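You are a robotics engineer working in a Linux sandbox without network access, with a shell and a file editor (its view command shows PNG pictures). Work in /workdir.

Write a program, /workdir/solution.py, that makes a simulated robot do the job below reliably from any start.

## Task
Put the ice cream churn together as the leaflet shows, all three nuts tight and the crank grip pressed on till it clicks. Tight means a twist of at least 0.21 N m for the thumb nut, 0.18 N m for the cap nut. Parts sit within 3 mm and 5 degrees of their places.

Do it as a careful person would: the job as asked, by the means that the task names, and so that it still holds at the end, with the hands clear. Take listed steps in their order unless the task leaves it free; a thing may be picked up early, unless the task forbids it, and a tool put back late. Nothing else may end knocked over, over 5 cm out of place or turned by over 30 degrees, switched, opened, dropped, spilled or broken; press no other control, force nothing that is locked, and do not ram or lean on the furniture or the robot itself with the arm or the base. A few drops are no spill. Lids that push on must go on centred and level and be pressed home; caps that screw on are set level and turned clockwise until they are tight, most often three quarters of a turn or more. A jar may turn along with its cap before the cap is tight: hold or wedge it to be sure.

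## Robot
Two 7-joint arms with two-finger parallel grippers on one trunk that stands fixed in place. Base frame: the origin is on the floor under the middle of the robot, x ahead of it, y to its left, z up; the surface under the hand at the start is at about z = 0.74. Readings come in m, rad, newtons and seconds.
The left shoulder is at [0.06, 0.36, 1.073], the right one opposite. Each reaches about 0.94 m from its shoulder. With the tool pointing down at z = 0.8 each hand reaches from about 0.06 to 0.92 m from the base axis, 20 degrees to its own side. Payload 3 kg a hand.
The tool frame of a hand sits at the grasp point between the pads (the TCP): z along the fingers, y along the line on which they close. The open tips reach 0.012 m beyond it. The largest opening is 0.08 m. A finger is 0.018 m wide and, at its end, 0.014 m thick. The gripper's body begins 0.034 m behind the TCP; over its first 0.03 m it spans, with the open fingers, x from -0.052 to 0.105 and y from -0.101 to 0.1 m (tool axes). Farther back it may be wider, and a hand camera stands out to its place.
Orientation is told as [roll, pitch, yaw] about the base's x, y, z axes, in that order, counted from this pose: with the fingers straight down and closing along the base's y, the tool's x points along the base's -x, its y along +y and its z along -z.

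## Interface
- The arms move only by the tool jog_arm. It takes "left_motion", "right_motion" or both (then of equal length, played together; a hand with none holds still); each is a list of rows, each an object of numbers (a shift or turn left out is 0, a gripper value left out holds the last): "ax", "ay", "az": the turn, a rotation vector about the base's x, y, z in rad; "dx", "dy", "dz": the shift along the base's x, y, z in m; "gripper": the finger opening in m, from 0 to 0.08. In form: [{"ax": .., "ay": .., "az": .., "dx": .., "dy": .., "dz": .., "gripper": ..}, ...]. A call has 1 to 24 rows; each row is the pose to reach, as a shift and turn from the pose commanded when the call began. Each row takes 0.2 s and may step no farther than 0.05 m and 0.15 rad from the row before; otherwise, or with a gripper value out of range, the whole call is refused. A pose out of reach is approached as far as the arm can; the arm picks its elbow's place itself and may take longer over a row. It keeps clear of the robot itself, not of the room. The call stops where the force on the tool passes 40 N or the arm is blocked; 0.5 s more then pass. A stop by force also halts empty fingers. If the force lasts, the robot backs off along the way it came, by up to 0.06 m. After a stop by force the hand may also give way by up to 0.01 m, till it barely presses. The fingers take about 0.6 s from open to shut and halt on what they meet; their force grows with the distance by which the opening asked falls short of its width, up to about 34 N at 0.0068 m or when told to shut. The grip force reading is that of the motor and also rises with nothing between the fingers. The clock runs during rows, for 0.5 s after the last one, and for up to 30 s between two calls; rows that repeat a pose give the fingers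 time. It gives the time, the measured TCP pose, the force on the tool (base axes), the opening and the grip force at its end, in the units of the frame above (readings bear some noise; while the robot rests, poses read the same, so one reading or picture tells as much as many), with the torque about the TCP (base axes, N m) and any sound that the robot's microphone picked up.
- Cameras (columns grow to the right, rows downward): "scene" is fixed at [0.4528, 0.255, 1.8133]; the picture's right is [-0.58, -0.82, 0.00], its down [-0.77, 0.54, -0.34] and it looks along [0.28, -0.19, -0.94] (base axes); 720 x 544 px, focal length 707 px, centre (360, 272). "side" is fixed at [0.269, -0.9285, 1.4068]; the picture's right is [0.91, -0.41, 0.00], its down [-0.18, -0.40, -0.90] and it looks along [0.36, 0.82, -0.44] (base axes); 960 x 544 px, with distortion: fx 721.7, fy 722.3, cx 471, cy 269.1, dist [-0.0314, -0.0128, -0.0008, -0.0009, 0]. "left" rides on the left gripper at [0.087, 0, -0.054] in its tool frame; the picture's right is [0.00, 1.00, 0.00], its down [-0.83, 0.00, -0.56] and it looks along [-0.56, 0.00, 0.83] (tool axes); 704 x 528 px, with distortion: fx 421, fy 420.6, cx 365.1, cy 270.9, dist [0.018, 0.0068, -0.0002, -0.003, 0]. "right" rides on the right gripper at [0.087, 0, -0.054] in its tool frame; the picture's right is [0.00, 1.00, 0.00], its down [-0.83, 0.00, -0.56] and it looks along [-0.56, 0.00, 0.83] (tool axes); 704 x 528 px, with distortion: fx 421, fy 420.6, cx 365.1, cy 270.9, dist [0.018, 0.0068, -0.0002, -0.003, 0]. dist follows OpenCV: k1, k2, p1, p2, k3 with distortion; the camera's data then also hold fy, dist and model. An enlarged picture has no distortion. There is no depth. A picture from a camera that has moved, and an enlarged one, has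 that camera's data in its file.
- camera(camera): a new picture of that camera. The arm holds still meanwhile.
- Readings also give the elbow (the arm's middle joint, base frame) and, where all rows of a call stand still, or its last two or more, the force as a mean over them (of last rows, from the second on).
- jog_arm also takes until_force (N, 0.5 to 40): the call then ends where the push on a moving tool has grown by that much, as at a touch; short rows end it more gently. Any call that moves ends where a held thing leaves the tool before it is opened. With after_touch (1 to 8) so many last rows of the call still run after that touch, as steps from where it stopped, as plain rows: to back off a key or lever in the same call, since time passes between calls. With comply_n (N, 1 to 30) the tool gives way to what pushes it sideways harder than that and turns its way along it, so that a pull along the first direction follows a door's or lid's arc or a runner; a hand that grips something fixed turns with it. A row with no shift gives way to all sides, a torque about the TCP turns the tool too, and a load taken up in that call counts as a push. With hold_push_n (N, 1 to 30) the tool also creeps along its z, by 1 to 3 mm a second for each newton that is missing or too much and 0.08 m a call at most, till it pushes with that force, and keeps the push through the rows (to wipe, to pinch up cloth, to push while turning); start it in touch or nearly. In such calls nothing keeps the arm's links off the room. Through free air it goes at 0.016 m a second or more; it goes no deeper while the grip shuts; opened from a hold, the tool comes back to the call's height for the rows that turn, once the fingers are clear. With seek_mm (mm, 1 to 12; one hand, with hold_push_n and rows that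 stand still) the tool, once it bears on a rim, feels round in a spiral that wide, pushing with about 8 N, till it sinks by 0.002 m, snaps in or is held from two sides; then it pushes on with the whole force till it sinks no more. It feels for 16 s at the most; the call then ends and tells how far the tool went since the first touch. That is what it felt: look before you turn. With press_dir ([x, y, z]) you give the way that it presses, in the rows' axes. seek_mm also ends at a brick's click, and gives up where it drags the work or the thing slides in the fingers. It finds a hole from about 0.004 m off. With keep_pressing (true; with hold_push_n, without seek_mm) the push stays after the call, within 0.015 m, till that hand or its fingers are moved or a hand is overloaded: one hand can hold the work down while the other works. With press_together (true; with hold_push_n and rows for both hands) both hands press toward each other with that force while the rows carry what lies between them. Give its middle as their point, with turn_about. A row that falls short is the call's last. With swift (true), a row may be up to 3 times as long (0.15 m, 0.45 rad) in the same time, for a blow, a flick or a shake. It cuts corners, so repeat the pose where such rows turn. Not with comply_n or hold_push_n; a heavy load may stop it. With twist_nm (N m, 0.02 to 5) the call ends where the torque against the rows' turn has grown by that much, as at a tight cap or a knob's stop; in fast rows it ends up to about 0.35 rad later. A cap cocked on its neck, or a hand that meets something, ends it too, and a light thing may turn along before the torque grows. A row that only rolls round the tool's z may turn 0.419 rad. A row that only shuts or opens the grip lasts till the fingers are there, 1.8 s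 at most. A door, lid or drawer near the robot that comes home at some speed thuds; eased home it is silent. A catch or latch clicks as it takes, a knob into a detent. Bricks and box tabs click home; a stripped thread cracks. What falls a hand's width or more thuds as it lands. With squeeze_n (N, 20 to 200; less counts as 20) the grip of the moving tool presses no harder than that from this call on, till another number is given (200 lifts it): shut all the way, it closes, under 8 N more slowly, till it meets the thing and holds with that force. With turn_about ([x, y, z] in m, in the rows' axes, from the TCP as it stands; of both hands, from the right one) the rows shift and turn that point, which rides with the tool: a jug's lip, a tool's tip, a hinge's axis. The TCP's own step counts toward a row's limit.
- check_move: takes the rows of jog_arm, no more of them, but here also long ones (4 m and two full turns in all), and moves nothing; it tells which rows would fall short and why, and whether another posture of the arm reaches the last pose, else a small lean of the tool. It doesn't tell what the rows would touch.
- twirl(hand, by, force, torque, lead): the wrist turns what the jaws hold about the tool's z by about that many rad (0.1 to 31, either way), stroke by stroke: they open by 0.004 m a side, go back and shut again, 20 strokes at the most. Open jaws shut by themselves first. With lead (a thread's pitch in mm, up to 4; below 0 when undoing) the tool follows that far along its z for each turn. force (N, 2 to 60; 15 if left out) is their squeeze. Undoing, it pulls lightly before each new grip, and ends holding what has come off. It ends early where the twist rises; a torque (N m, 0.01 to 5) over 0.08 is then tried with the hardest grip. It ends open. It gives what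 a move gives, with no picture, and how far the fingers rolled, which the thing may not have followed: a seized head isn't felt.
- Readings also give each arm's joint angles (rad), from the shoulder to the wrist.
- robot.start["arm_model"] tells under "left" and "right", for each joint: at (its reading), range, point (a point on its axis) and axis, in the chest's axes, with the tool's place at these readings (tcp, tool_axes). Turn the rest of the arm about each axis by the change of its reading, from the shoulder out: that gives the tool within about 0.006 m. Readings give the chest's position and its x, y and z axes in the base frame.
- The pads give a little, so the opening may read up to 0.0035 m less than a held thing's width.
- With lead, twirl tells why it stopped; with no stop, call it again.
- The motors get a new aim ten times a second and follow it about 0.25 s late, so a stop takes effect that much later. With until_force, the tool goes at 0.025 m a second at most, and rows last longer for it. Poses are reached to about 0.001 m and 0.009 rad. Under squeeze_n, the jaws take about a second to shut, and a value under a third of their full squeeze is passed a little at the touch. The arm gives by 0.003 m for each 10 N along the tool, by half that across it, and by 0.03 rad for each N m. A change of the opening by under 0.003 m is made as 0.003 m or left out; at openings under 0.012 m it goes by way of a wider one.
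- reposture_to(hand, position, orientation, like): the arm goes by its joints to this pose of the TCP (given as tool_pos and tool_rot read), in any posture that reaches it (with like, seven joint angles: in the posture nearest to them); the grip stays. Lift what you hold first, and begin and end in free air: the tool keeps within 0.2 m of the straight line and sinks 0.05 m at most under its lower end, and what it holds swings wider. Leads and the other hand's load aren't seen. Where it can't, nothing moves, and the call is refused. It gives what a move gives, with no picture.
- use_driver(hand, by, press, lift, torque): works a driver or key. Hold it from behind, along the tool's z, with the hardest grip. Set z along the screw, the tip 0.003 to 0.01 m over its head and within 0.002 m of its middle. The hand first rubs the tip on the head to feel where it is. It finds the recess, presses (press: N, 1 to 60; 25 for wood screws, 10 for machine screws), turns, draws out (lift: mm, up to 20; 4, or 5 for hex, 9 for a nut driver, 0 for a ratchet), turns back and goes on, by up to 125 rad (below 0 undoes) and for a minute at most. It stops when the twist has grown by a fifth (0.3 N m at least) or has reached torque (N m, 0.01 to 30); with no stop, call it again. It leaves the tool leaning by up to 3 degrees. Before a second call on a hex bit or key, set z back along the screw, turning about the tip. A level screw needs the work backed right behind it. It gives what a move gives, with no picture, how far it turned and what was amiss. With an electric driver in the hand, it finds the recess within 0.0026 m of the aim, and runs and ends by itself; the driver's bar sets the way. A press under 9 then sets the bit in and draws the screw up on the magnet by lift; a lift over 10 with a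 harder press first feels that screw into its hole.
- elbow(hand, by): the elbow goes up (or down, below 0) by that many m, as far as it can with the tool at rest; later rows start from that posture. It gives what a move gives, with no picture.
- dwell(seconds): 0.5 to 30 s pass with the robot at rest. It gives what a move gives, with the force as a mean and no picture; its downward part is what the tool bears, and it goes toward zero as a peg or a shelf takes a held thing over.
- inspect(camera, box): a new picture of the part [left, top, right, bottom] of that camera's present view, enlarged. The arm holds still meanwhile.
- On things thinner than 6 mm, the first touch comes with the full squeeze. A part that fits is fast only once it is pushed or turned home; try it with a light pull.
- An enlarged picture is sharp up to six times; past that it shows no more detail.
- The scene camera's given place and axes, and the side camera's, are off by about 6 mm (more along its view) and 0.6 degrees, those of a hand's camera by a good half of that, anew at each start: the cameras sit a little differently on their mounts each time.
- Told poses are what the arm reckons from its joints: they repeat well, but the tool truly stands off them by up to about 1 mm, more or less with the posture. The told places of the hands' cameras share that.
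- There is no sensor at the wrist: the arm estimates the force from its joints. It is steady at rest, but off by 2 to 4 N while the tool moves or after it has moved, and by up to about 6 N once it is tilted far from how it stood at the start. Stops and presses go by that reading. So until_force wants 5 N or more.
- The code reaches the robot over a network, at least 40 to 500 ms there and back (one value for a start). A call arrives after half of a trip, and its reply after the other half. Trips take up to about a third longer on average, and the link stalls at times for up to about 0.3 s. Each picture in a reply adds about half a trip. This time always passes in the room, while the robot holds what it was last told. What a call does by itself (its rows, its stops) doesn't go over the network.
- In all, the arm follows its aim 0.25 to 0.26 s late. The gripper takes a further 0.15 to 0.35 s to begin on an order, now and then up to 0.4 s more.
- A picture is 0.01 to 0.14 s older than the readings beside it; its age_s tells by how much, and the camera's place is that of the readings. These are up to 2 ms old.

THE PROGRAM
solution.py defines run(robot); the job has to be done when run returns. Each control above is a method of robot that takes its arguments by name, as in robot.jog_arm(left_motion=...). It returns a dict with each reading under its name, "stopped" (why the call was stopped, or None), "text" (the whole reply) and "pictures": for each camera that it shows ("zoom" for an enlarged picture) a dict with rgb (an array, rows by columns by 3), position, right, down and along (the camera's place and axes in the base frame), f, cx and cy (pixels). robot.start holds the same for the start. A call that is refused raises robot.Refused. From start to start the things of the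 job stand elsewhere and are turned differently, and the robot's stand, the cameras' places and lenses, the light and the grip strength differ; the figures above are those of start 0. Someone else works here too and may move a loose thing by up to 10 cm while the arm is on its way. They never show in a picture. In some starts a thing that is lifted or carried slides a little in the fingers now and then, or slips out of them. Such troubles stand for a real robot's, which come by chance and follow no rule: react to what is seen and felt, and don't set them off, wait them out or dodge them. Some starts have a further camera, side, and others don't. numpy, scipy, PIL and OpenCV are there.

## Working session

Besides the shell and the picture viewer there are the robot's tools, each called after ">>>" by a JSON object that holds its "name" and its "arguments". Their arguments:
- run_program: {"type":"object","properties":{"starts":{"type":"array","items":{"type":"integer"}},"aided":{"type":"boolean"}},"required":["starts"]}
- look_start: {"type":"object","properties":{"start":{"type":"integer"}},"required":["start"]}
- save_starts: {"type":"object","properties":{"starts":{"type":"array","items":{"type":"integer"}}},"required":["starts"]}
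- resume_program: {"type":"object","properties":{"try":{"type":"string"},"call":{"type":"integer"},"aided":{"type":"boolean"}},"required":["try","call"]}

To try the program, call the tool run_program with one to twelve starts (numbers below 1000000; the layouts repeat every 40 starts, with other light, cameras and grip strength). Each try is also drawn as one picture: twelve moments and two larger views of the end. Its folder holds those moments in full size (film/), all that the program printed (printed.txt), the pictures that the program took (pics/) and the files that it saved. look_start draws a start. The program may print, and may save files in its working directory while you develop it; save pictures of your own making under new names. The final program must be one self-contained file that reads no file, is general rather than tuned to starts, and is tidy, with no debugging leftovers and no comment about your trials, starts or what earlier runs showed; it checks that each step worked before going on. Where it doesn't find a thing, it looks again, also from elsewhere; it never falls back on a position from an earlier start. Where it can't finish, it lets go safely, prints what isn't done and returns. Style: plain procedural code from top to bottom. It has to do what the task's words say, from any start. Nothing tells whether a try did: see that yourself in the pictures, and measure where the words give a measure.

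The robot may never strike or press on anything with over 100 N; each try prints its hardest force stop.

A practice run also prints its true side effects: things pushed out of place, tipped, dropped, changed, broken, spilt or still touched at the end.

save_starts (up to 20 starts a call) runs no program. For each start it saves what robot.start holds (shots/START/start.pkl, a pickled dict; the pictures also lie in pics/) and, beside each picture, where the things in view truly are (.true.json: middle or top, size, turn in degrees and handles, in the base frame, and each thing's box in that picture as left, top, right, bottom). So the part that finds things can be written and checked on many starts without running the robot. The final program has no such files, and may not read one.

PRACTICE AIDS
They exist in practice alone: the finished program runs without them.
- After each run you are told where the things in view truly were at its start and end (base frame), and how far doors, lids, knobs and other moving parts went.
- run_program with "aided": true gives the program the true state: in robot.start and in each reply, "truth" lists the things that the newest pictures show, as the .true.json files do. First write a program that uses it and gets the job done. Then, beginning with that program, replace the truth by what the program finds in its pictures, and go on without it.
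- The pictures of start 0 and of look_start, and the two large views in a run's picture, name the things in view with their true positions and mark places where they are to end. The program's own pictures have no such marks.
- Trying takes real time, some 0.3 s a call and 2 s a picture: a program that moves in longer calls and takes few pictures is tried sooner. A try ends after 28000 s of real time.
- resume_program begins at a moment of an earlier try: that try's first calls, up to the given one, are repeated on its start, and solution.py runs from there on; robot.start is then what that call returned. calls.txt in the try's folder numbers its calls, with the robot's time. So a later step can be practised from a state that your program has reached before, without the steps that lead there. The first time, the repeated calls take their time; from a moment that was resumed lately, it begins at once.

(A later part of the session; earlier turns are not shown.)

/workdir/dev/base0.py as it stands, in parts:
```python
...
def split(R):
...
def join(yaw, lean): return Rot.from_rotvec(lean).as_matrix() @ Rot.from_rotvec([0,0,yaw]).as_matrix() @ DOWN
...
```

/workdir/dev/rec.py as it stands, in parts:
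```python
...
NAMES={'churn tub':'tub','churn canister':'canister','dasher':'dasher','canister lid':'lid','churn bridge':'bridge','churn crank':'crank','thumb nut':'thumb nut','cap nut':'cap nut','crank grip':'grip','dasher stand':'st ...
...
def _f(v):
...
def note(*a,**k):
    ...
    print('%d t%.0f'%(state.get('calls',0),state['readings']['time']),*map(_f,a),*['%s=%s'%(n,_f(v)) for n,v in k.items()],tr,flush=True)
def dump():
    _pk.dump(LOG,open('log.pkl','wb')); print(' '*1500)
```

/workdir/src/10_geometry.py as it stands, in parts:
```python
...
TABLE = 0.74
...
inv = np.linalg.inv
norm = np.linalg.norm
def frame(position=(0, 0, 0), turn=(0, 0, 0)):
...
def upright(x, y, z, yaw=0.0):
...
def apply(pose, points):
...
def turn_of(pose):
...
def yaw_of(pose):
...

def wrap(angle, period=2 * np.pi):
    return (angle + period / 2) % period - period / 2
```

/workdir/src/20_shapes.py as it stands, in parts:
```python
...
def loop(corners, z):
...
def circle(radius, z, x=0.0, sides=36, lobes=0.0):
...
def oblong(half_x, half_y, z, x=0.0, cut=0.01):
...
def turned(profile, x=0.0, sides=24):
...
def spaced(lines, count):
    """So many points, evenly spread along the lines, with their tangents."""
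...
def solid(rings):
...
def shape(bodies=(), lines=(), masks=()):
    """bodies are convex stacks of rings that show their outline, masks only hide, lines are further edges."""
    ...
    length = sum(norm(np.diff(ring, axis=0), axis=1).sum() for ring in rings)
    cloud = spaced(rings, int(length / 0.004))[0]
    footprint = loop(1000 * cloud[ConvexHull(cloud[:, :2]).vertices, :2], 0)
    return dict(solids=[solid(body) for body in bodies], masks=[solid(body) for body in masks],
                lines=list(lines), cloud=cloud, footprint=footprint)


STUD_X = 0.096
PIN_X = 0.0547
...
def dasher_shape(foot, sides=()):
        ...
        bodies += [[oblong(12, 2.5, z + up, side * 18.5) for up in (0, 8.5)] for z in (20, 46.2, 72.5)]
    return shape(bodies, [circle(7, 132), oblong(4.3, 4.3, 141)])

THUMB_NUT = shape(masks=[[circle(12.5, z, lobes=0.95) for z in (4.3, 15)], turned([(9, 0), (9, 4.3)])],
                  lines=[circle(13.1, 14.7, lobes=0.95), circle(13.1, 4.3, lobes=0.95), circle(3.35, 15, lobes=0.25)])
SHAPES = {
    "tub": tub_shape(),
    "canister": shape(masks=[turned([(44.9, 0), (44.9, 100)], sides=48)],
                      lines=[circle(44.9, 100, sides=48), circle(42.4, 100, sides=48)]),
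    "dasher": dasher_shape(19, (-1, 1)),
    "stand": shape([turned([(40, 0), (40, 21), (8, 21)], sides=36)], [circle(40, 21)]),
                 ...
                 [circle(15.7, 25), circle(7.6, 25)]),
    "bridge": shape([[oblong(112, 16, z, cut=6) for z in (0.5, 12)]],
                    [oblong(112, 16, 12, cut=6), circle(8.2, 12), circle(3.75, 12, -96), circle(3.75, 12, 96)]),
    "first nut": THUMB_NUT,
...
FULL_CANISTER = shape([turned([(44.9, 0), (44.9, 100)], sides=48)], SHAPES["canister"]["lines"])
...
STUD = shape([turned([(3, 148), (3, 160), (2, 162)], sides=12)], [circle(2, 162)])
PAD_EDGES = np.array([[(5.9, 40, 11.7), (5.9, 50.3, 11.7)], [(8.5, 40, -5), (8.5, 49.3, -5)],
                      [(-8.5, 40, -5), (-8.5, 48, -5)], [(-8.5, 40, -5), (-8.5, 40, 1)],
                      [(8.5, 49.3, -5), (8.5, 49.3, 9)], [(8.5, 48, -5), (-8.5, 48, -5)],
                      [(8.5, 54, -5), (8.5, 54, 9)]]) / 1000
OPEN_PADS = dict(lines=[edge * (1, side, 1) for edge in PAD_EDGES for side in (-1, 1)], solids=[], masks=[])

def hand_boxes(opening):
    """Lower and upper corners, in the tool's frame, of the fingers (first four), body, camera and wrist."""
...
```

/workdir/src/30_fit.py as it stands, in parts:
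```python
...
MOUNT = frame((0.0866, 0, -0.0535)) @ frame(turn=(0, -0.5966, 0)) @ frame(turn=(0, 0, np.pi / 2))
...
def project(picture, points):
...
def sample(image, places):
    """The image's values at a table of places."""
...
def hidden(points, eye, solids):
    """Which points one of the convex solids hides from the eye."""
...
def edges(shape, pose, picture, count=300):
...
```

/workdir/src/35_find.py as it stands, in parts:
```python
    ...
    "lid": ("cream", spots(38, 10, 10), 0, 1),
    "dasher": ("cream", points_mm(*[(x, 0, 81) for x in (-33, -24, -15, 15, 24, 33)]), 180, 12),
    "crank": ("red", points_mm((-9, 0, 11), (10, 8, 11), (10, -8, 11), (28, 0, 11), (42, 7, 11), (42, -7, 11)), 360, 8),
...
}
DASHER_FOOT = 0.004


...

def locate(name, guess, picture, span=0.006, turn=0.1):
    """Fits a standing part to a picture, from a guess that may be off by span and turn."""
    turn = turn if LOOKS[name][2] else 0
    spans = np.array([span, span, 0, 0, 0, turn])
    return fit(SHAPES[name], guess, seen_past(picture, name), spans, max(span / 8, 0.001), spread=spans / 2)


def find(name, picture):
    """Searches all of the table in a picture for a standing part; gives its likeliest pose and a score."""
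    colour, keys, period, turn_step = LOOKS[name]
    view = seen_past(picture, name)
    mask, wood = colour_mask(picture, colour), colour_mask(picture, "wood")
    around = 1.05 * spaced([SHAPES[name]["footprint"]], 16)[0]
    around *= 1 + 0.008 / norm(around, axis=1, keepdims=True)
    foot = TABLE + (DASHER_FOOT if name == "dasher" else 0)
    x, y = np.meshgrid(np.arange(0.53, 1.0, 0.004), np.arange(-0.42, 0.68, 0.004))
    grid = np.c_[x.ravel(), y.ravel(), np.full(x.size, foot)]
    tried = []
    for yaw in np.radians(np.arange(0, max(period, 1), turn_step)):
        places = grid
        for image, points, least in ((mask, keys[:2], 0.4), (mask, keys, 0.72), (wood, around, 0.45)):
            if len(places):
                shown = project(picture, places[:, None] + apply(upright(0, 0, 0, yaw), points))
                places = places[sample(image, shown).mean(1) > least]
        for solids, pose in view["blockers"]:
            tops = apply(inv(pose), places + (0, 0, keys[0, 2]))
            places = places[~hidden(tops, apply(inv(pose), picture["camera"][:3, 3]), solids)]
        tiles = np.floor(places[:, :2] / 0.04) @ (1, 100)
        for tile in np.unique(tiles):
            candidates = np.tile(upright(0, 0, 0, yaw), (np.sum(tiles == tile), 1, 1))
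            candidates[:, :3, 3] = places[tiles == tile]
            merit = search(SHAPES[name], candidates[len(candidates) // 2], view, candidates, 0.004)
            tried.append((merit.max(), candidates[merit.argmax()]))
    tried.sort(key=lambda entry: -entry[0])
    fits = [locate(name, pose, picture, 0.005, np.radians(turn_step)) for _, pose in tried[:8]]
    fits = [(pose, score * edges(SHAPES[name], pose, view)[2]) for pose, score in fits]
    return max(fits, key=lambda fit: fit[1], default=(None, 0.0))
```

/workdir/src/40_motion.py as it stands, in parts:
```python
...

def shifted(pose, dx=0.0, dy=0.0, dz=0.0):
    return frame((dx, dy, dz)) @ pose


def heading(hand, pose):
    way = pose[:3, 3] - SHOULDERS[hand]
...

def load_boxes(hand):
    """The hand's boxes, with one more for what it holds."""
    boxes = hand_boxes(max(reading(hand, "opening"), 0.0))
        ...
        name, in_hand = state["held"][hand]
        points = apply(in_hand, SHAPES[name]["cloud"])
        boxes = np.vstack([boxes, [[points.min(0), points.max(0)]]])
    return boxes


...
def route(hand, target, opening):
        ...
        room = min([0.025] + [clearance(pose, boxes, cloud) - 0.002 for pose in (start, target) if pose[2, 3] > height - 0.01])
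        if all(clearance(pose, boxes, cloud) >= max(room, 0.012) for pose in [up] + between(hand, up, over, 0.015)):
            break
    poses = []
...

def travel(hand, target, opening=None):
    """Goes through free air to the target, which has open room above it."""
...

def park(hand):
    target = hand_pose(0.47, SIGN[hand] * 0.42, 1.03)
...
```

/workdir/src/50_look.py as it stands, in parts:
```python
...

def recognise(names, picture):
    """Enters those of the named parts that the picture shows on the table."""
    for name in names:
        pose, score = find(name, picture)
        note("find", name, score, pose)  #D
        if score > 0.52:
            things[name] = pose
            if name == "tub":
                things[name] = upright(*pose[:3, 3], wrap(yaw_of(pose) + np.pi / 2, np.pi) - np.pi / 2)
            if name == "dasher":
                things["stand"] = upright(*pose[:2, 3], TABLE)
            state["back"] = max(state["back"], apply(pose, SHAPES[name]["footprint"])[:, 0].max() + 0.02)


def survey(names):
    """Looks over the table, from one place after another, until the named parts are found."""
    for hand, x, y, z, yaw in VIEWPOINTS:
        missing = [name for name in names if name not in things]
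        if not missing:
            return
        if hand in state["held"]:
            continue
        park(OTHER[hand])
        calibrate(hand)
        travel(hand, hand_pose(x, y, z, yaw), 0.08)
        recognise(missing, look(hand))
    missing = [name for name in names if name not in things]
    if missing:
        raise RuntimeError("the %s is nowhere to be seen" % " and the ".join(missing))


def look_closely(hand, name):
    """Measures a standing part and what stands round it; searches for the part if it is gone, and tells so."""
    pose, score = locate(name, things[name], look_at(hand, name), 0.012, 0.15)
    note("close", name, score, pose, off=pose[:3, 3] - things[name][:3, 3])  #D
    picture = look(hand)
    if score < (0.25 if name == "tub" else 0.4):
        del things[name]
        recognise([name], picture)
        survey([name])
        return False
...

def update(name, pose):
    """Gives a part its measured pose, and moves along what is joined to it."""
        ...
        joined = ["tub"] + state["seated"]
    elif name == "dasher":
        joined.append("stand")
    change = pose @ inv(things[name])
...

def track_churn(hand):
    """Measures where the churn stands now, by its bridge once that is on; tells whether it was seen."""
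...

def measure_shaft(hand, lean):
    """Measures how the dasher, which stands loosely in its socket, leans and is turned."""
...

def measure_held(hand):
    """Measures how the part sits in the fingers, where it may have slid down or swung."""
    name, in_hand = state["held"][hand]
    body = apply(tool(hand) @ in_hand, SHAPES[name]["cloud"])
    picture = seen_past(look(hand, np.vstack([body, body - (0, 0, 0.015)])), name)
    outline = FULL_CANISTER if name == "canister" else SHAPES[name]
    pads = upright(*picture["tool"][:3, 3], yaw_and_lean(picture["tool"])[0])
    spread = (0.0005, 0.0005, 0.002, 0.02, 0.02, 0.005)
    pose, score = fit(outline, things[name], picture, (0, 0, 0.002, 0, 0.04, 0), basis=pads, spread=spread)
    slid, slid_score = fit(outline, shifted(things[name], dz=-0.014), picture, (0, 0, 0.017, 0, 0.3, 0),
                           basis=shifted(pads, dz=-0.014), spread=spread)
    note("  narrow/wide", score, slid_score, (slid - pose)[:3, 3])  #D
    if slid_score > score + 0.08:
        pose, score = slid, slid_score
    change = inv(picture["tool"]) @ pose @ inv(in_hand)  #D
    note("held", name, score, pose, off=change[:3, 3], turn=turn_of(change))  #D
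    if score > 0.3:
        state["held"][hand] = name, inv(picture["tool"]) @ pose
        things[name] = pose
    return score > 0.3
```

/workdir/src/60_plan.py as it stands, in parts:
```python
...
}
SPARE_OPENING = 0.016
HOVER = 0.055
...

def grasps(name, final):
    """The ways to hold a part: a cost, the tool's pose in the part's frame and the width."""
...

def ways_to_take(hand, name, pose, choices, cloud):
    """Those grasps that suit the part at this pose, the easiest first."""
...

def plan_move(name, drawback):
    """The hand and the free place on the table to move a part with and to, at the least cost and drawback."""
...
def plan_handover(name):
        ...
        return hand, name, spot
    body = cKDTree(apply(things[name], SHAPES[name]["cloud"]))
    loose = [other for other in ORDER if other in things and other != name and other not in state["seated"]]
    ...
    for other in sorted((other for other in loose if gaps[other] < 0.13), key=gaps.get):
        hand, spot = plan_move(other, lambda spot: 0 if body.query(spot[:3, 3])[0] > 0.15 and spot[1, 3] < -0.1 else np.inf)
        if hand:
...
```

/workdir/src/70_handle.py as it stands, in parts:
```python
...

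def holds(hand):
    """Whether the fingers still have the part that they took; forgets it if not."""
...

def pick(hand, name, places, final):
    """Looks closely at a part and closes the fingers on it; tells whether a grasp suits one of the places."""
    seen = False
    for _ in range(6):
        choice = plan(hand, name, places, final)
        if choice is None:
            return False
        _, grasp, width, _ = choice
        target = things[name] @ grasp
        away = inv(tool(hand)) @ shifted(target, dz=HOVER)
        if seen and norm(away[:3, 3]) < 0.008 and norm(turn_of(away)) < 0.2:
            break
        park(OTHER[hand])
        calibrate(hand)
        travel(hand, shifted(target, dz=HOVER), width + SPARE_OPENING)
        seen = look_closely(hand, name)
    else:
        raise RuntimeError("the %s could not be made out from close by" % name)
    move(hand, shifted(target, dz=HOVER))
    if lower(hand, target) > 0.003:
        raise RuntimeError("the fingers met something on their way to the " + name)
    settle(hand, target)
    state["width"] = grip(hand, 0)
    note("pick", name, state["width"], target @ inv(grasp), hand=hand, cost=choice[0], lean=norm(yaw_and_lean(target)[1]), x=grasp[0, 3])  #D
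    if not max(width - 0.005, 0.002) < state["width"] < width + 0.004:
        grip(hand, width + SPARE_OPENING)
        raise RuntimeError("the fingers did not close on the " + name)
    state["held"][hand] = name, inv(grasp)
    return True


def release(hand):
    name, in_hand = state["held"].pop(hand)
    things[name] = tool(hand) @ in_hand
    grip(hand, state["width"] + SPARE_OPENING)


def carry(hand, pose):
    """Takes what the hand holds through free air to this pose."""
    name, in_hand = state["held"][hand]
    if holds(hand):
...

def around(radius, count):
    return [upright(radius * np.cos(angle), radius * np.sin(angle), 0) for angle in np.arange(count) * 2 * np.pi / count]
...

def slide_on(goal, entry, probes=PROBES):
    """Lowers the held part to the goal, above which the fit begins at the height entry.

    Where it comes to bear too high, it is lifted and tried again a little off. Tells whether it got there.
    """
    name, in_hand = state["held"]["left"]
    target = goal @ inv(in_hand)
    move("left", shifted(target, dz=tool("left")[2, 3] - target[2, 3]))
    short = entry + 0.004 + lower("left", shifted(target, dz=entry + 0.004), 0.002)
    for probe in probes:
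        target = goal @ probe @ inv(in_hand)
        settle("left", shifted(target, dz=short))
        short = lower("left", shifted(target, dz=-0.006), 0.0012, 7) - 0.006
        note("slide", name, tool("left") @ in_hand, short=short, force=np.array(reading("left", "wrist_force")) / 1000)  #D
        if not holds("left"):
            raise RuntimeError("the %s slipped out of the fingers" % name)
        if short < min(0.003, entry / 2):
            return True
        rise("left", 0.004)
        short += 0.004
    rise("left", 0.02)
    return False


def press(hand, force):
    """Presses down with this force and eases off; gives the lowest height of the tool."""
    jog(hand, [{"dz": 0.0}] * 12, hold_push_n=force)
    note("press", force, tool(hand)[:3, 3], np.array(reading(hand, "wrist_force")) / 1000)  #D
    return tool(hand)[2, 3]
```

View /workdir/pics/m.png

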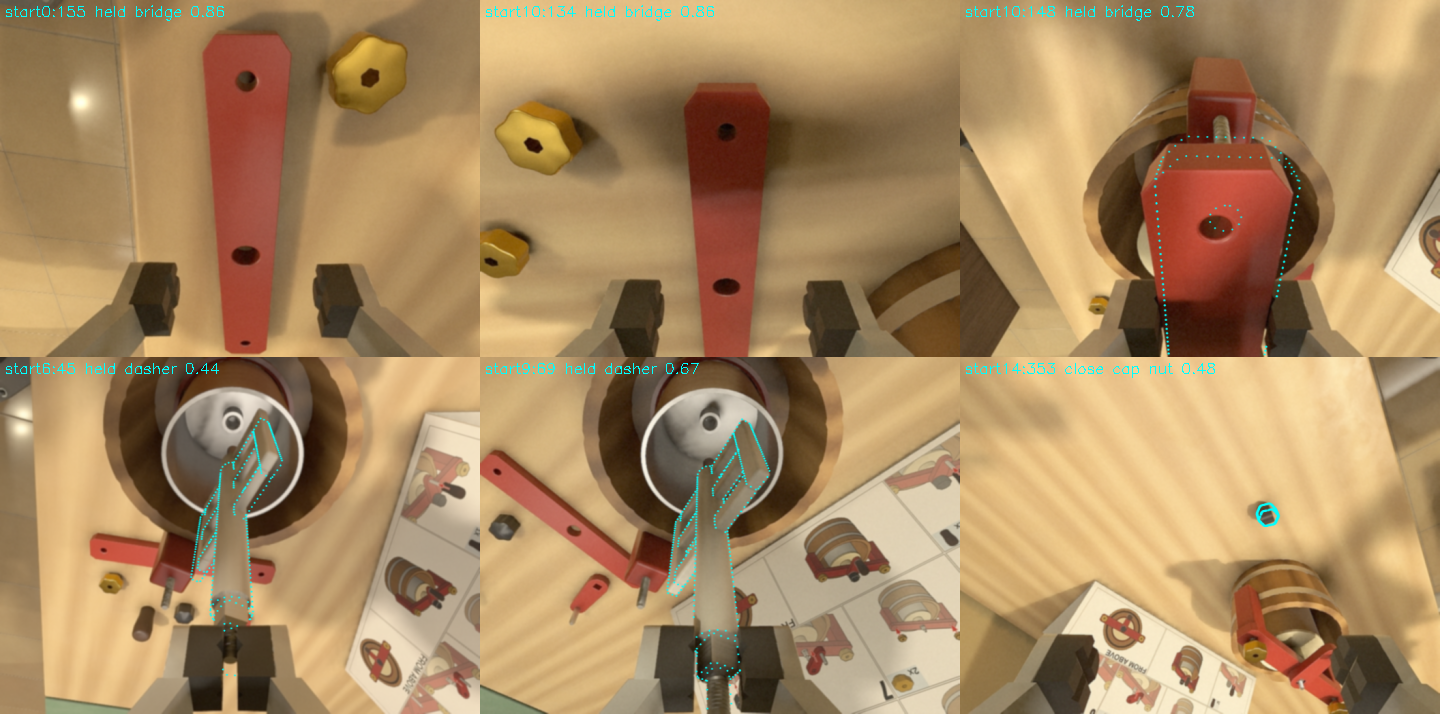

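```bash
cd /workdir; cp -r src /tmp/src_v1; python3 - <<'EOF'
def edit(p, *pairs):
    s=open(p).read()
    for a,b in pairs:
        assert s.count(a)==1,(p,a,s.count(a))
        s=s.replace(a,b)
    open(p,'w').write(s)
def cut(p, start, end, new):
    s=open(p).read(); i=s.index(start); j=s.index(end,i) if end else len(s)
    open(p,'w').write(s[:i]+new+s[j:])

edit('src/10_geometry.py',('''def wrap(''','''def roll_of(pose):
    return np.arctan2(pose[2, 1], pose[2, 2])


def shifted(pose, dx=0.0, dy=0.0, dz=0.0):
    return frame((dx, dy, dz)) @ pose


def wrap('''))
edit('src/40_motion.py',('''def shifted(pose, dx=0.0, dy=0.0, dz=0.0):
    return frame((dx, dy, dz)) @ pose


''','''def backed(pose, distance):
    return pose @ frame((0, 0, -distance))


'''))
edit('src/20_shapes.py',
('''    cloud = spaced(rings, int(length / 0.004))[0]
    footprint = loop(1000 * cloud[ConvexHull(cloud[:, :2]).vertices, :2], 0)
    return dict(solids=[solid(body) for body in bodies], masks=[solid(body) for body in masks],
                lines=list(lines), cloud=cloud, footprint=footprint)
''','''    return dict(solids=[solid(body) for body in bodies], masks=[solid(body) for body in masks],
                lines=list(lines), cloud=spaced(rings, int(length / 0.004) + 1)[0] if rings else None)
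'''),
('''    return shape(bodies, [circle(7, 132), oblong(4.3, 4.3, 141)])''','''    return shape(bodies, [circle(7, 132), oblong(4.3, 4.3, 141)], [turned([(5, 0), (5, foot)], sides=12)])'''),
('''circle(3.35, 15, lobes=0.25)])
''','''circle(3.35, 15, lobes=0.25),
                         circle(9, 0), circle(3.35, 0, lobes=0.25)])
BRIDGE_HOLES = shape(lines=[circle(8.2, 12), circle(3.75, 12, -96), circle(3.75, 12, 96)])
'''),
('''    "bridge": shape([[oblong(112, 16, z, cut=6) for z in (0.5, 12)]],
                    [oblong(112, 16, 12, cut=6), circle(8.2, 12), circle(3.75, 12, -96), circle(3.75, 12, 96)]),''',
'''    "bridge": shape([[oblong(112, 16, z, cut=6) for z in (0.5, 12)]], [oblong(112, 16, 12, cut=6)] + BRIDGE_HOLES["lines"]),'''),
('''OPEN_PADS = dict(lines=[edge * (1, side, 1) for edge in PAD_EDGES for side in (-1, 1)], solids=[], masks=[])''',
'''OPEN_PADS = shape(lines=[edge * (1, side, 1) for edge in PAD_EDGES for side in (-1, 1)])'''))

edit('src/35_find.py',
('[(x, 0, 81) for x in (-33, -24, -15, 15, 24, 33)]','[(x, 0, 79) for x in (-33, 33, -24, -15, 15, 24)]'),
('''DASHER_FOOT = 0.004
''','''# The angles, in degrees about its x, by which a part that has fallen may lie rolled over.
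ROLLS = {"canister": [90], "dasher": [90], "first nut": [90, 180], "second nut": [90, 180], "crank": [90, -90],
         "cap nut": [90], "grip": [85]}
DASHER_FOOT = 0.004


def resting(name, roll):
    """A part's pose on the table at the origin, rolled over by this angle."""
    if not roll:
        return upright(0, 0, TABLE + (DASHER_FOOT if name == "dasher" else 0))
    pose = frame(turn=(roll, 0, 0))
    points = apply(pose, SHAPES[name]["cloud"])
    return shifted(pose, 0, -(points[:, 1].min() + points[:, 1].max()) / 2, TABLE - points[:, 2].min())


def toppled(pose):
    return pose[2, 2] < 0.5


def footprint(name, pose, count):
    """So many points on the table round the part at this pose."""
    points = apply(pose, SHAPES[name]["cloud"])[:, :2]
    return spaced([loop(1000 * points[ConvexHull(points).vertices], 1000 * TABLE)], count)[0]


def outline(name, pose):
    return FULL_CANISTER if name == "canister" and toppled(pose) else SHAPES[name]
'''))
cut('src/35_find.py','def locate(',None,'''def locate(name, guess, picture, span=0.006, turn=0.1):
    """Fits a part at rest to a picture, from a guess that may be off by span and turn."""
    spans, basis = np.array([span, span, 0, 0, 0, turn if LOOKS[name][2] else 0]), guess
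    if toppled(guess):
        spans[4:] = 0.15 * (name in ("dasher", "crank")), turn
        basis = upright(*apply(guess, SHAPES[name]["cloud"]).mean(0), yaw_of(guess))
    return fit(outline(name, guess), guess, seen_past(picture, name), spans, max(span / 8, 0.001), basis, spans / 2)


def find(name, picture, roll):
    """Searches all of the table in a picture for a part that rests with this roll; gives a pose and a score."""
    colour, keys, period, turn_step = LOOKS[name]
    view, rest = seen_past(picture, name), resting(name, roll)
    mask, wood = colour_mask(picture, colour), colour_mask(picture, "wood")
    keys, around = apply(rest, keys), footprint(name, rest, 16)
    around[:, :2] *= 1.05 + 0.008 / norm(around[:, :2], axis=1, keepdims=True)
    if toppled(rest) and abs(rest[2, 2]) < 0.5:
        period, turn_step = 360, np.degrees(0.006 / norm(around[:, :2], axis=1).max())
    x, y = np.meshgrid(np.arange(0.53, 1.0, 0.004), np.arange(-0.42, 0.68, 0.004))
    grid = np.c_[x.ravel(), y.ravel(), np.zeros(x.size)]
    for spot in state["empty spots"]:
        grid = grid[norm(grid[:, :2] - spot, axis=1) > 0.015]
    tried = []
    for yaw in np.radians(np.arange(0, max(period, 1), turn_step)):
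        places, turn = grid, upright(0, 0, 0, yaw)
        for image, points, least in ((mask, keys[:2], 0.4), (mask, keys, 0.72), (wood, around, 0.45)):
            if len(places):
                places = places[sample(image, project(picture, places[:, None] + apply(turn, points))).mean(1) > least]
        for solids, pose in view["blockers"]:
            middles = apply(inv(pose), places + apply(turn, keys).mean(0))
            places = places[~hidden(middles, apply(inv(pose), picture["camera"][:3, 3]), solids)]
        tiles = np.floor(places[:, :2] / 0.04) @ (1, 100)
        for tile in np.unique(tiles):
            candidates = np.tile(turn @ rest, (np.sum(tiles == tile), 1, 1))
            candidates[:, :3, 3] += places[tiles == tile]
            merit = search(outline(name, rest), candidates[len(candidates) // 2], view, candidates, 0.004)
            tried.append((merit.max(), candidates[merit.argmax()]))
    tried.sort(key=lambda entry: -entry[0])
    fits = [locate(name, pose, picture, 0.005, np.radians(turn_step)) for _, pose in tried[:8]]
    fits = [(pose, score * edges(outline(name, pose), pose, view)[2]) for pose, score in fits]
    return max(fits, key=lambda fit: fit[1], default=(None, 0.0))


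''')

edit('src/40_motion.py',
('''    """The hand's boxes, with one more for what it holds."""''','''    """The hand's boxes, with one more for what it holds and for how far that could slide down."""'''),
('''        points = apply(in_hand, SHAPES[name]["cloud"])
''','''        points = apply(in_hand, SHAPES[name]["cloud"])
        slide = np.clip(0.012 - points[:, 2].min(), 0, 0.04) - 0.01
        points = np.vstack([points, points - slide * tool(hand)[2, :3]])
'''),
('''        if all(clearance(pose, boxes, cloud) >= max(room, 0.012) for pose in [up] + between(hand, up, over, 0.015)):
            break''','''        if all(clearance(pose, boxes, cloud) >= max(room, 0.012) and headroom(pose, boxes) > 0.005
               for pose in [up] + between(hand, up, over, 0.015)):
            break'''),
('''def load_boxes(''','''def headroom(pose, boxes):
    """How high the boxes stay above the table."""
    return pose[2, 3] + (boxes * pose[2, :3]).min(1).sum(1).min() - TABLE


def load_boxes('''))
cut('src/40_motion.py','def travel(','def park(','''def check_hold(hand):
    """Makes sure that the fingers still have the part that they took."""
    if hand in state["held"] and reading(hand, "opening") < 0.0015:
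        name = state["held"].pop(hand)[0]
        del things[name]
        raise RuntimeError("the %s slipped out of the fingers" % name)


def travel(hand, target, opening=None):
    """Goes through free air to the target, which has open room above it."""
    check_hold(hand)
    reply = follow(hand, route(hand, target, opening), opening)
    check_hold(hand)
    error = inv(tool(hand)) @ target
    if norm(error[:3, 3]) > 0.012 or norm(turn_of(error)) > 0.12:
        raise RuntimeError("the %s arm did not get where it was sent (%s)" % (hand, reply["stopped"] or "out of reach"))


''')

cut('src/50_look.py','def recognise(','def update(','''def recognise(names, picture):
    """Enters those of the named parts that the picture shows on the table; after a setback they may lie toppled."""
    for name in names:
        rolls = np.radians([0] + (ROLLS.get(name, []) if state["setbacks"] else []))
        fits = [find(name, picture, roll) for roll in rolls]
        pose, score = max(fits, key=lambda fit: fit[1])
        note("find", name, score, pose, all=" ".join("%.2f" % fit[1] for fit in fits))  #D
        if score > 0.52:
            things[name] = pose
            if name == "tub":
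                things[name] = upright(*pose[:3, 3], wrap(yaw_of(pose) + np.pi / 2, np.pi) - np.pi / 2)
            if name == "dasher" and not toppled(pose):
                things["stand"] = upright(*pose[:2, 3], TABLE)
            if not state["seated"]:
                state["back"] = max(state["back"], footprint(name, pose, 16)[:, 0].max() + 0.02)


def survey(names, viewpoints=VIEWPOINTS):
    """Looks over the table, from one place after another, until the named parts are found; tells whether they are."""
    for hand, x, y, z, yaw in viewpoints:
        missing = [name for name in names if name not in things]
        if missing and hand not in state["held"]:
            park(OTHER[hand])
            calibrate(hand)
            travel(hand, hand_pose(x, y, z, yaw), 0.08)
            recognise(missing, look(hand))
    return all(name in things for name in names)


def look_closely(hand, name):
    """Measures a part at rest and what stands round it; forgets the part if it is not there, and tells so."""
    picture = look(hand)
    if state["setbacks"] and name != "tub" and norm((things[name] - things["tub"])[:2, 3]) > 0.08:
        recognise([name], picture)
    pose, score = locate(name, things[name], look_at(hand, name), 0.012, 0.15)
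    note("close", name, score, pose, off=pose[:3, 3] - things[name][:3, 3])  #D
    if score < (0.25 if name == "tub" else 0.4):
        state["empty spots"].append(apply(things.pop(name), SHAPES[name]["cloud"]).mean(0)[:2])
        recognise([name], picture)
        return False
    update(name, pose)
    for other in [other for other in things if other in LOOKS and other not in ["tub", name] + state["seated"]]:
        if edges(SHAPES[other], things[other], seen_past(picture, other))[2] > 0.5:
            pose, score = locate(other, things[other], picture, 0.008)
            note("  near", other, score, pose, off=pose[:3, 3] - things[other][:3, 3])  #D
            if score > 0.5:
                update(other, pose)
    return True


''')
edit('src/50_look.py',('''    elif name == "dasher":
''','''    elif name == "dasher" and norm((things["stand"] - things[name])[:3, 3]) < 0.01:
'''))
cut('src/50_look.py','def track_churn(','def measure_shaft(','''def measure_churn():
    """Measures from above where the churn stands now, and searches the table for it if it is gone."""
    park("right")
    for _ in range(3):
        before = things["tub"]
        travel("left", within_reach("left", hand_pose(*before[:2, 3], 1.0, yaw_of(before) + np.pi / 2)), 0.08)
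        if look_closely("left", "tub"):
            return
        survey(["tub"])
        pose, things["tub"] = things.get("tub", before), before
        update("tub", pose)
    raise RuntimeError("the churn is nowhere to be seen")


def churn_in_place(hand):
    """Whether the churn still stands where it was measured."""
    name = "bridge" if "bridge" in state["seated"] else "tub"
    pose, score = locate(name, things[name], look(hand), 0.005, 0.02)
    note("track", name, score, pose, off=pose[:3, 3] - things[name][:3, 3])  #D
    return score > 0.25


# How far, in shift and tilt, a part that has dropped into the churn may be off its seat.
ASTRAY = {"canister": (0.028, 0.028, 0.008, 0.15, 0.15), "dasher": (0.012, 0.012, 0.004, 0.4, 0.4),
          "lid": (0.016, 0.016, 0.024, 0.4, 0.4)}


def search_churn(name, seat):
    """Looks whether a part that is missing is on its seat or close to it."""
    measure_churn()
    guess, (_, _, period, turn_step) = things["tub"] @ seat, LOOKS[name]
    spans = ASTRAY.get(name, (0.004, 0.004, 0.008, 0.1, 0.1))
    points = apply(guess, SHAPES[name]["cloud"])
    picture = seen_past(look("left", np.vstack([points + spans[:3], points - spans[:3]])), name)
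    fits = [fit(SHAPES[name], guess @ upright(0, 0, 0, turn), picture, (*spans, 0), 0.003,
                spread=(0.002, 0.002, 0.002, 0.03, 0.03, 0.1)) for turn in np.radians(np.arange(0, max(period, 1), turn_step))]
    pose, score = max(fits, key=lambda fit: fit[1])
    note("churn", name, score, pose)  #D
    if score > 0.5:
        things[name] = pose


''')
cut('src/50_look.py','def measure_held(',None,'''def measure_held(hand):
    """Measures how the part sits in the fingers, where it may have slid down or swung."""
    name, in_hand = state["held"][hand]
    body = apply(tool(hand) @ in_hand, SHAPES[name]["cloud"])
    picture = seen_past(look(hand, np.vstack([body, body - (0, 0, 0.015)])), name)
    edges_shown = FULL_CANISTER if name == "canister" else SHAPES[name]
    pads = upright(*picture["tool"][:3, 3], yaw_of(picture["tool"] @ upright(0, 0, 0, np.pi / 2)) - np.pi / 2)
    spread = (0.0005, 0.0005, 0.002, 0.02, 0.02, 0.05 if name == "dasher" else 0.005)
    fits = [fit(edges_shown, things[name], picture, (0, 0, 0.002, 0, 0.04, 0), basis=pads, spread=spread)]
    for drop in np.arange(0, body[:, 2].max() - pads[2, 3] + 0.012, 0.008):
        pose, score = fit(edges_shown, shifted(things[name], dz=-drop), picture, (0, 0, 0.004, 0, 0.3, 0), basis=pads, spread=spread)
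        fits.append((pose, score - 0.08))
    pose, score = max(fits, key=lambda fit: fit[1])
    if name == "bridge":
        by_holes, holes_score = fit(BRIDGE_HOLES, pose, picture, (0.006, 0, 0, 0, 0, 0), 0.0005, spread=(0.002, 0.0002, 0, 0, 0, 0))
        pose = by_holes if holes_score > 0.35 else pose
    change = inv(picture["tool"]) @ pose @ inv(in_hand)  #D
    note("held", name, score, pose, off=change[:3, 3], turn=turn_of(change))  #D
    if score > 0.3:
        state["held"][hand] = name, inv(picture["tool"]) @ pose
        things[name] = pose
    return score > 0.3


''')

edit('src/60_plan.py',
('''SPARE_OPENING = ''','''# Where they take a toppled part, closing along its x: the x and z of the spot and the width there.
SIDE_HOLDS = {"canister": [(x, 88, 5) for x in (-43.65, 43.65)], "dasher": [(0, 118, 14)], "first nut": [(0, 9, 28)],
              "second nut": [(0, 9, 28)], "crank": [(54.7, 25, 8)], "cap nut": [(0, 9, 28)], "grip": [(0, 28, 25)]}
SPARE_OPENING = '''))
cut('src/60_plan.py','def grasps(','def ways_to_take(','''def upright_grasps(name, final):
    """The ways to hold a standing part: a cost, the tool's pose in the part's frame and the width."""
    found = []
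    for x, radius, z, step, width, most_lean in HOLDS[name]:
        for pitch, yaw in itertools.product(np.arange(-6, 7) * 0.15, np.radians(np.arange(0, 360, step))):
            if not final or abs(pitch) < most_lean + 0.01:
                height = max(z, 2 + 12 * np.cos(pitch) + 9 * np.sin(abs(pitch)))
                pose = upright(x / 1000, 0, 0, yaw) @ hand_pose(0, radius / 1000, height / 1000, 0, pitch)
                if clearance(pose, hand_boxes(0)[4:], SHAPES[name]["cloud"]) > 0.003:
                    found.append((2 * abs(pitch) + 0.02 * abs(x) + 0.5 * (most_lean < 0), pose, width / 1000))
    return found


def side_grasps(name):
    """The ways to hold a toppled part, so that it can be turned up about the line on which the fingers close."""
    found = []
    on_pads = [(0, 2), (0, 6), (0, 9), (-6, 8), (6, 8)]
    for (x, z, width), roll, yaw, (across, along) in itertools.product(
            SIDE_HOLDS[name], np.arange(-31, 32) * 0.1, (-np.pi / 2, np.pi / 2), on_pads):
        pose = frame((x / 1000, 0, z / 1000), (roll, 0, 0)) @ hand_pose(0, 0, 0, yaw) @ frame((-across / 1000, 0, -along / 1000))
        if clearance(pose, hand_boxes(width / 1000 + SPARE_OPENING), SHAPES[name]["cloud"]) > 0.003:
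            found.append((0.05 * (along + abs(across)), pose, width / 1000))
    return found


def grasps(name, final):
    """The grasps for a part as it rests now; if final, those that serve to put it on the churn."""
    if not toppled(things[name]):
        return upright_grasps(name, final)
    return side_grasps(name) if name == "dasher" or not final else []


def clears_table(pose):
    boxes = hand_boxes(0.03)
    return headroom(pose, boxes[:4]) > 0.0015 and headroom(pose, boxes[4:]) > 0.007


def effort(hand, pose, boxes, cloud):
    """What it costs to come down to this pose: in room, reach, lean and turn of the wrist. Infinite if it can't be done."""
    lean = np.arccos(np.clip(-pose[2, 2], -1, 1))
    if lean > 1.15 or not clears_table(pose):
        return np.inf
    reach, turn = max(stretch(hand, shifted(pose, dz=up)) for up in (0, HOVER)), abs(wrist_turn(hand, pose))
    if reach > REACH or turn > 2.55:
        return np.inf
    ways_off = [shifted(pose, dz=0.03)] + [backed(pose, distance) for distance in (0.03, HOVER) if lean > 0.1]
    room = min(clearance(place, boxes, cloud) for place in [pose] + ways_off)
    if room < 0.005:
        return np.inf
    failures = sum(norm(pose - failed) < 0.3 for failed in state["failed poses"])
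    return 100 * max(0.02 - room, 0) + 30 * max(reach - 0.68, 0) + 3 * max(lean - 0.9, 0) + 0.1 * turn + 1.5 * failures


''')
cut('src/60_plan.py','def plan_move(','    body = cKDTree(','''def plan_move(name, drawback, roll=None):
    """The cost, hand and free place on the table for moving a part, and for turning it to this roll if one is given."""
    cloud, start = obstacles(name), things[name]
    rest = resting(name, roll_of(start) * toppled(start) if roll is None else roll)
    ground, rim = cKDTree(cloud[:, :2]), footprint(name, rest, 40)
    choices = [choice for choice in grasps(name, False) if clears_table(rest @ choice[1])]
    ways = [(hand, way) for hand in SIGN for way in ways_to_take(hand, name, start, choices, cloud)[:6]]
    turns = np.radians(np.arange(0, 360, 15 if name == "bridge" else 40))
    spots = [upright(x, y, 0, yaw_of(start) + turn) for x, y, turn
             in itertools.product(np.arange(0.58, 0.77, 0.02), np.arange(-0.32, 0.55, 0.02), turns)]
    best = (np.inf, None, None)
    for cost, spot in sorted(((5 * norm(spot[:2, 3] - start[:2, 3]), spot) for spot in spots), key=lambda entry: entry[0]):
        if not ways or cost + min(way[0] for _, way in ways) > best[0] - 0.4:
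            break
        points = apply(spot, rim)[:, :2]
        if points[:, 0].min() < TABLE_EDGE or ground.query(points, distance_upper_bound=0.016)[0].min() < 0.015:
            continue
        more, hand = min((plain + effort(hand, spot @ rest @ grasp, hand_boxes(width + SPARE_OPENING), cloud), hand)
                         for hand, (plain, grasp, width) in ways)
        if cost + more < best[0]:
            best = min(best, (cost + more + drawback(spot @ rest), hand, spot @ rest), key=lambda entry: entry[0])
    note("plan move", name, *best)  #D
    return best


def plan_handover(name, seats):
    """How to move or turn a part so that the left hand can take it to the churn; failing that, how to make room round it."""
    cloud, roll = obstacles(name), roll_of(things[name])
    if not toppled(things[name]):
        wanted = [choice for choice in grasps(name, True) if choice[1][2, 2] < -0.999]
    elif name == "dasher":
        wanted = [choice for choice in side_grasps(name) if best_place("left", name, *choice[1:], seats, True)[0] < np.inf]
    else:
        goal = np.pi / 2 if abs(roll) > 2.4 else 0.0
        rolls = [goal + short * (1 if goal else np.sign(roll)) for short in (0, 0.12, 0.24)]
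        for next_roll in rolls:
            _, hand, spot = plan_move(name, lambda spot: 0, next_roll)
            if hand:
                return hand, name, spot
        wanted = [choice for choice in side_grasps(name) if clears_table(resting(name, rolls[-1]) @ choice[1])]
    _, hand, spot = plan_move(name, lambda spot: min((way[0] for way in ways_to_take("left", name, spot, wanted, cloud)),
                                                     default=np.inf))
    if hand:
        return hand, name, spot
''')
edit('src/60_plan.py',('''        hand, spot = plan_move(other,''','''        _, hand, spot = plan_move(other,'''))

cut('src/70_handle.py','def holds(','def around(','''def pick(hand, name, places, final):
    """Looks closely at a part and closes the fingers on it; tells whether it is there and a grasp suits one of the places."""
    seen = False
    for _ in range(6):
        choice = plan(hand, name, places, final) if name in things else None
        if choice is None:
            return False
        _, grasp, width, _ = choice
        target = things[name] @ grasp
        away = inv(tool(hand)) @ backed(target, HOVER)
        if seen and norm(away[:3, 3]) < 0.008 and norm(turn_of(away)) < 0.2:
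            break
        park(OTHER[hand])
        calibrate(hand)
        state["aim"] = target
        travel(hand, backed(target, HOVER), width + SPARE_OPENING)
        seen = look_closely(hand, name)
    else:
        raise RuntimeError("the %s could not be made out from close by" % name)
    move(hand, backed(target, HOVER))
    state["width"] = 0.0
    if lower(hand, target) < 0.003:
        settle(hand, target)
        state["width"] = grip(hand, 0)
    note("pick", name, state["width"], things[name], hand=hand, cost=choice[0], lean=norm(yaw_and_lean(target)[1]), x=grasp[0, 3])  #D
    if not max(width - 0.005, 0.002) < state["width"] < width + 0.004:
        grip(hand, width + SPARE_OPENING)
        move(hand, backed(target, HOVER), 0.012)
        raise RuntimeError("the fingers did not get hold of the " + name)
    state.update(aim=None, spot=things[name])
    state["held"][hand] = name, inv(grasp)
    return True


def release(hand):
    name, in_hand = state["held"].pop(hand)
    things[name] = tool(hand) @ in_hand
    grip(hand, state["width"] + SPARE_OPENING)


def carry(hand, pose):
    """Takes what the hand holds through free air to this pose."""
    travel(hand, pose @ inv(state["held"][hand][1]))


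def put_down(hand, place):
    """Sets the held part on the table, where it drops onto its nearest side if it is let go at a tilt."""
    name, in_hand = state["held"][hand]
    carry(hand, shifted(place, dz=0.02 + 0.03 * (name in ("canister", "dasher"))))
    measure_held(hand)
    target = place @ inv(state["held"][hand][1])
    if not clears_table(shifted(target, dz=0.003)):
        target = place @ inv(in_hand)
    move(hand, shifted(target, dz=0.01), 0.012, until_force=9)
    lower(hand, shifted(target, dz=-0.005), 0.0015, 6)
    release(hand)
    middle = apply(things[name], SHAPES[name]["cloud"]).mean(0)
    roll = min(np.radians([0] + ROLLS.get(name, [])), key=lambda roll: abs(wrap(roll - roll_of(place))))
    rest = upright(0, 0, 0, yaw_of(things[name])) @ resting(name, roll)
    things[name] = shifted(rest, *(middle - apply(rest, SHAPES[name]["cloud"]).mean(0))[:2])
    move(hand, backed(tool(hand), HOVER), 0.012)


def on_seat(name, seat):
    off = inv(things["tub"] @ seat) @ things[name]
    return norm(off[:2, 3]) < 0.004 and abs(off[2, 3]) < (0.005 if name in ORDER[:2] else 0.009) and off[2, 2] > 0.97


def fetch(name, seats):
    """Gets a part into the left hand, by way of other places on the table if need be; not if it is on its seat already."""
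    if "left" in state["held"]:
        return True
    if not survey([name], VIEWPOINTS[:2]):
        search_churn(name, seats[0])
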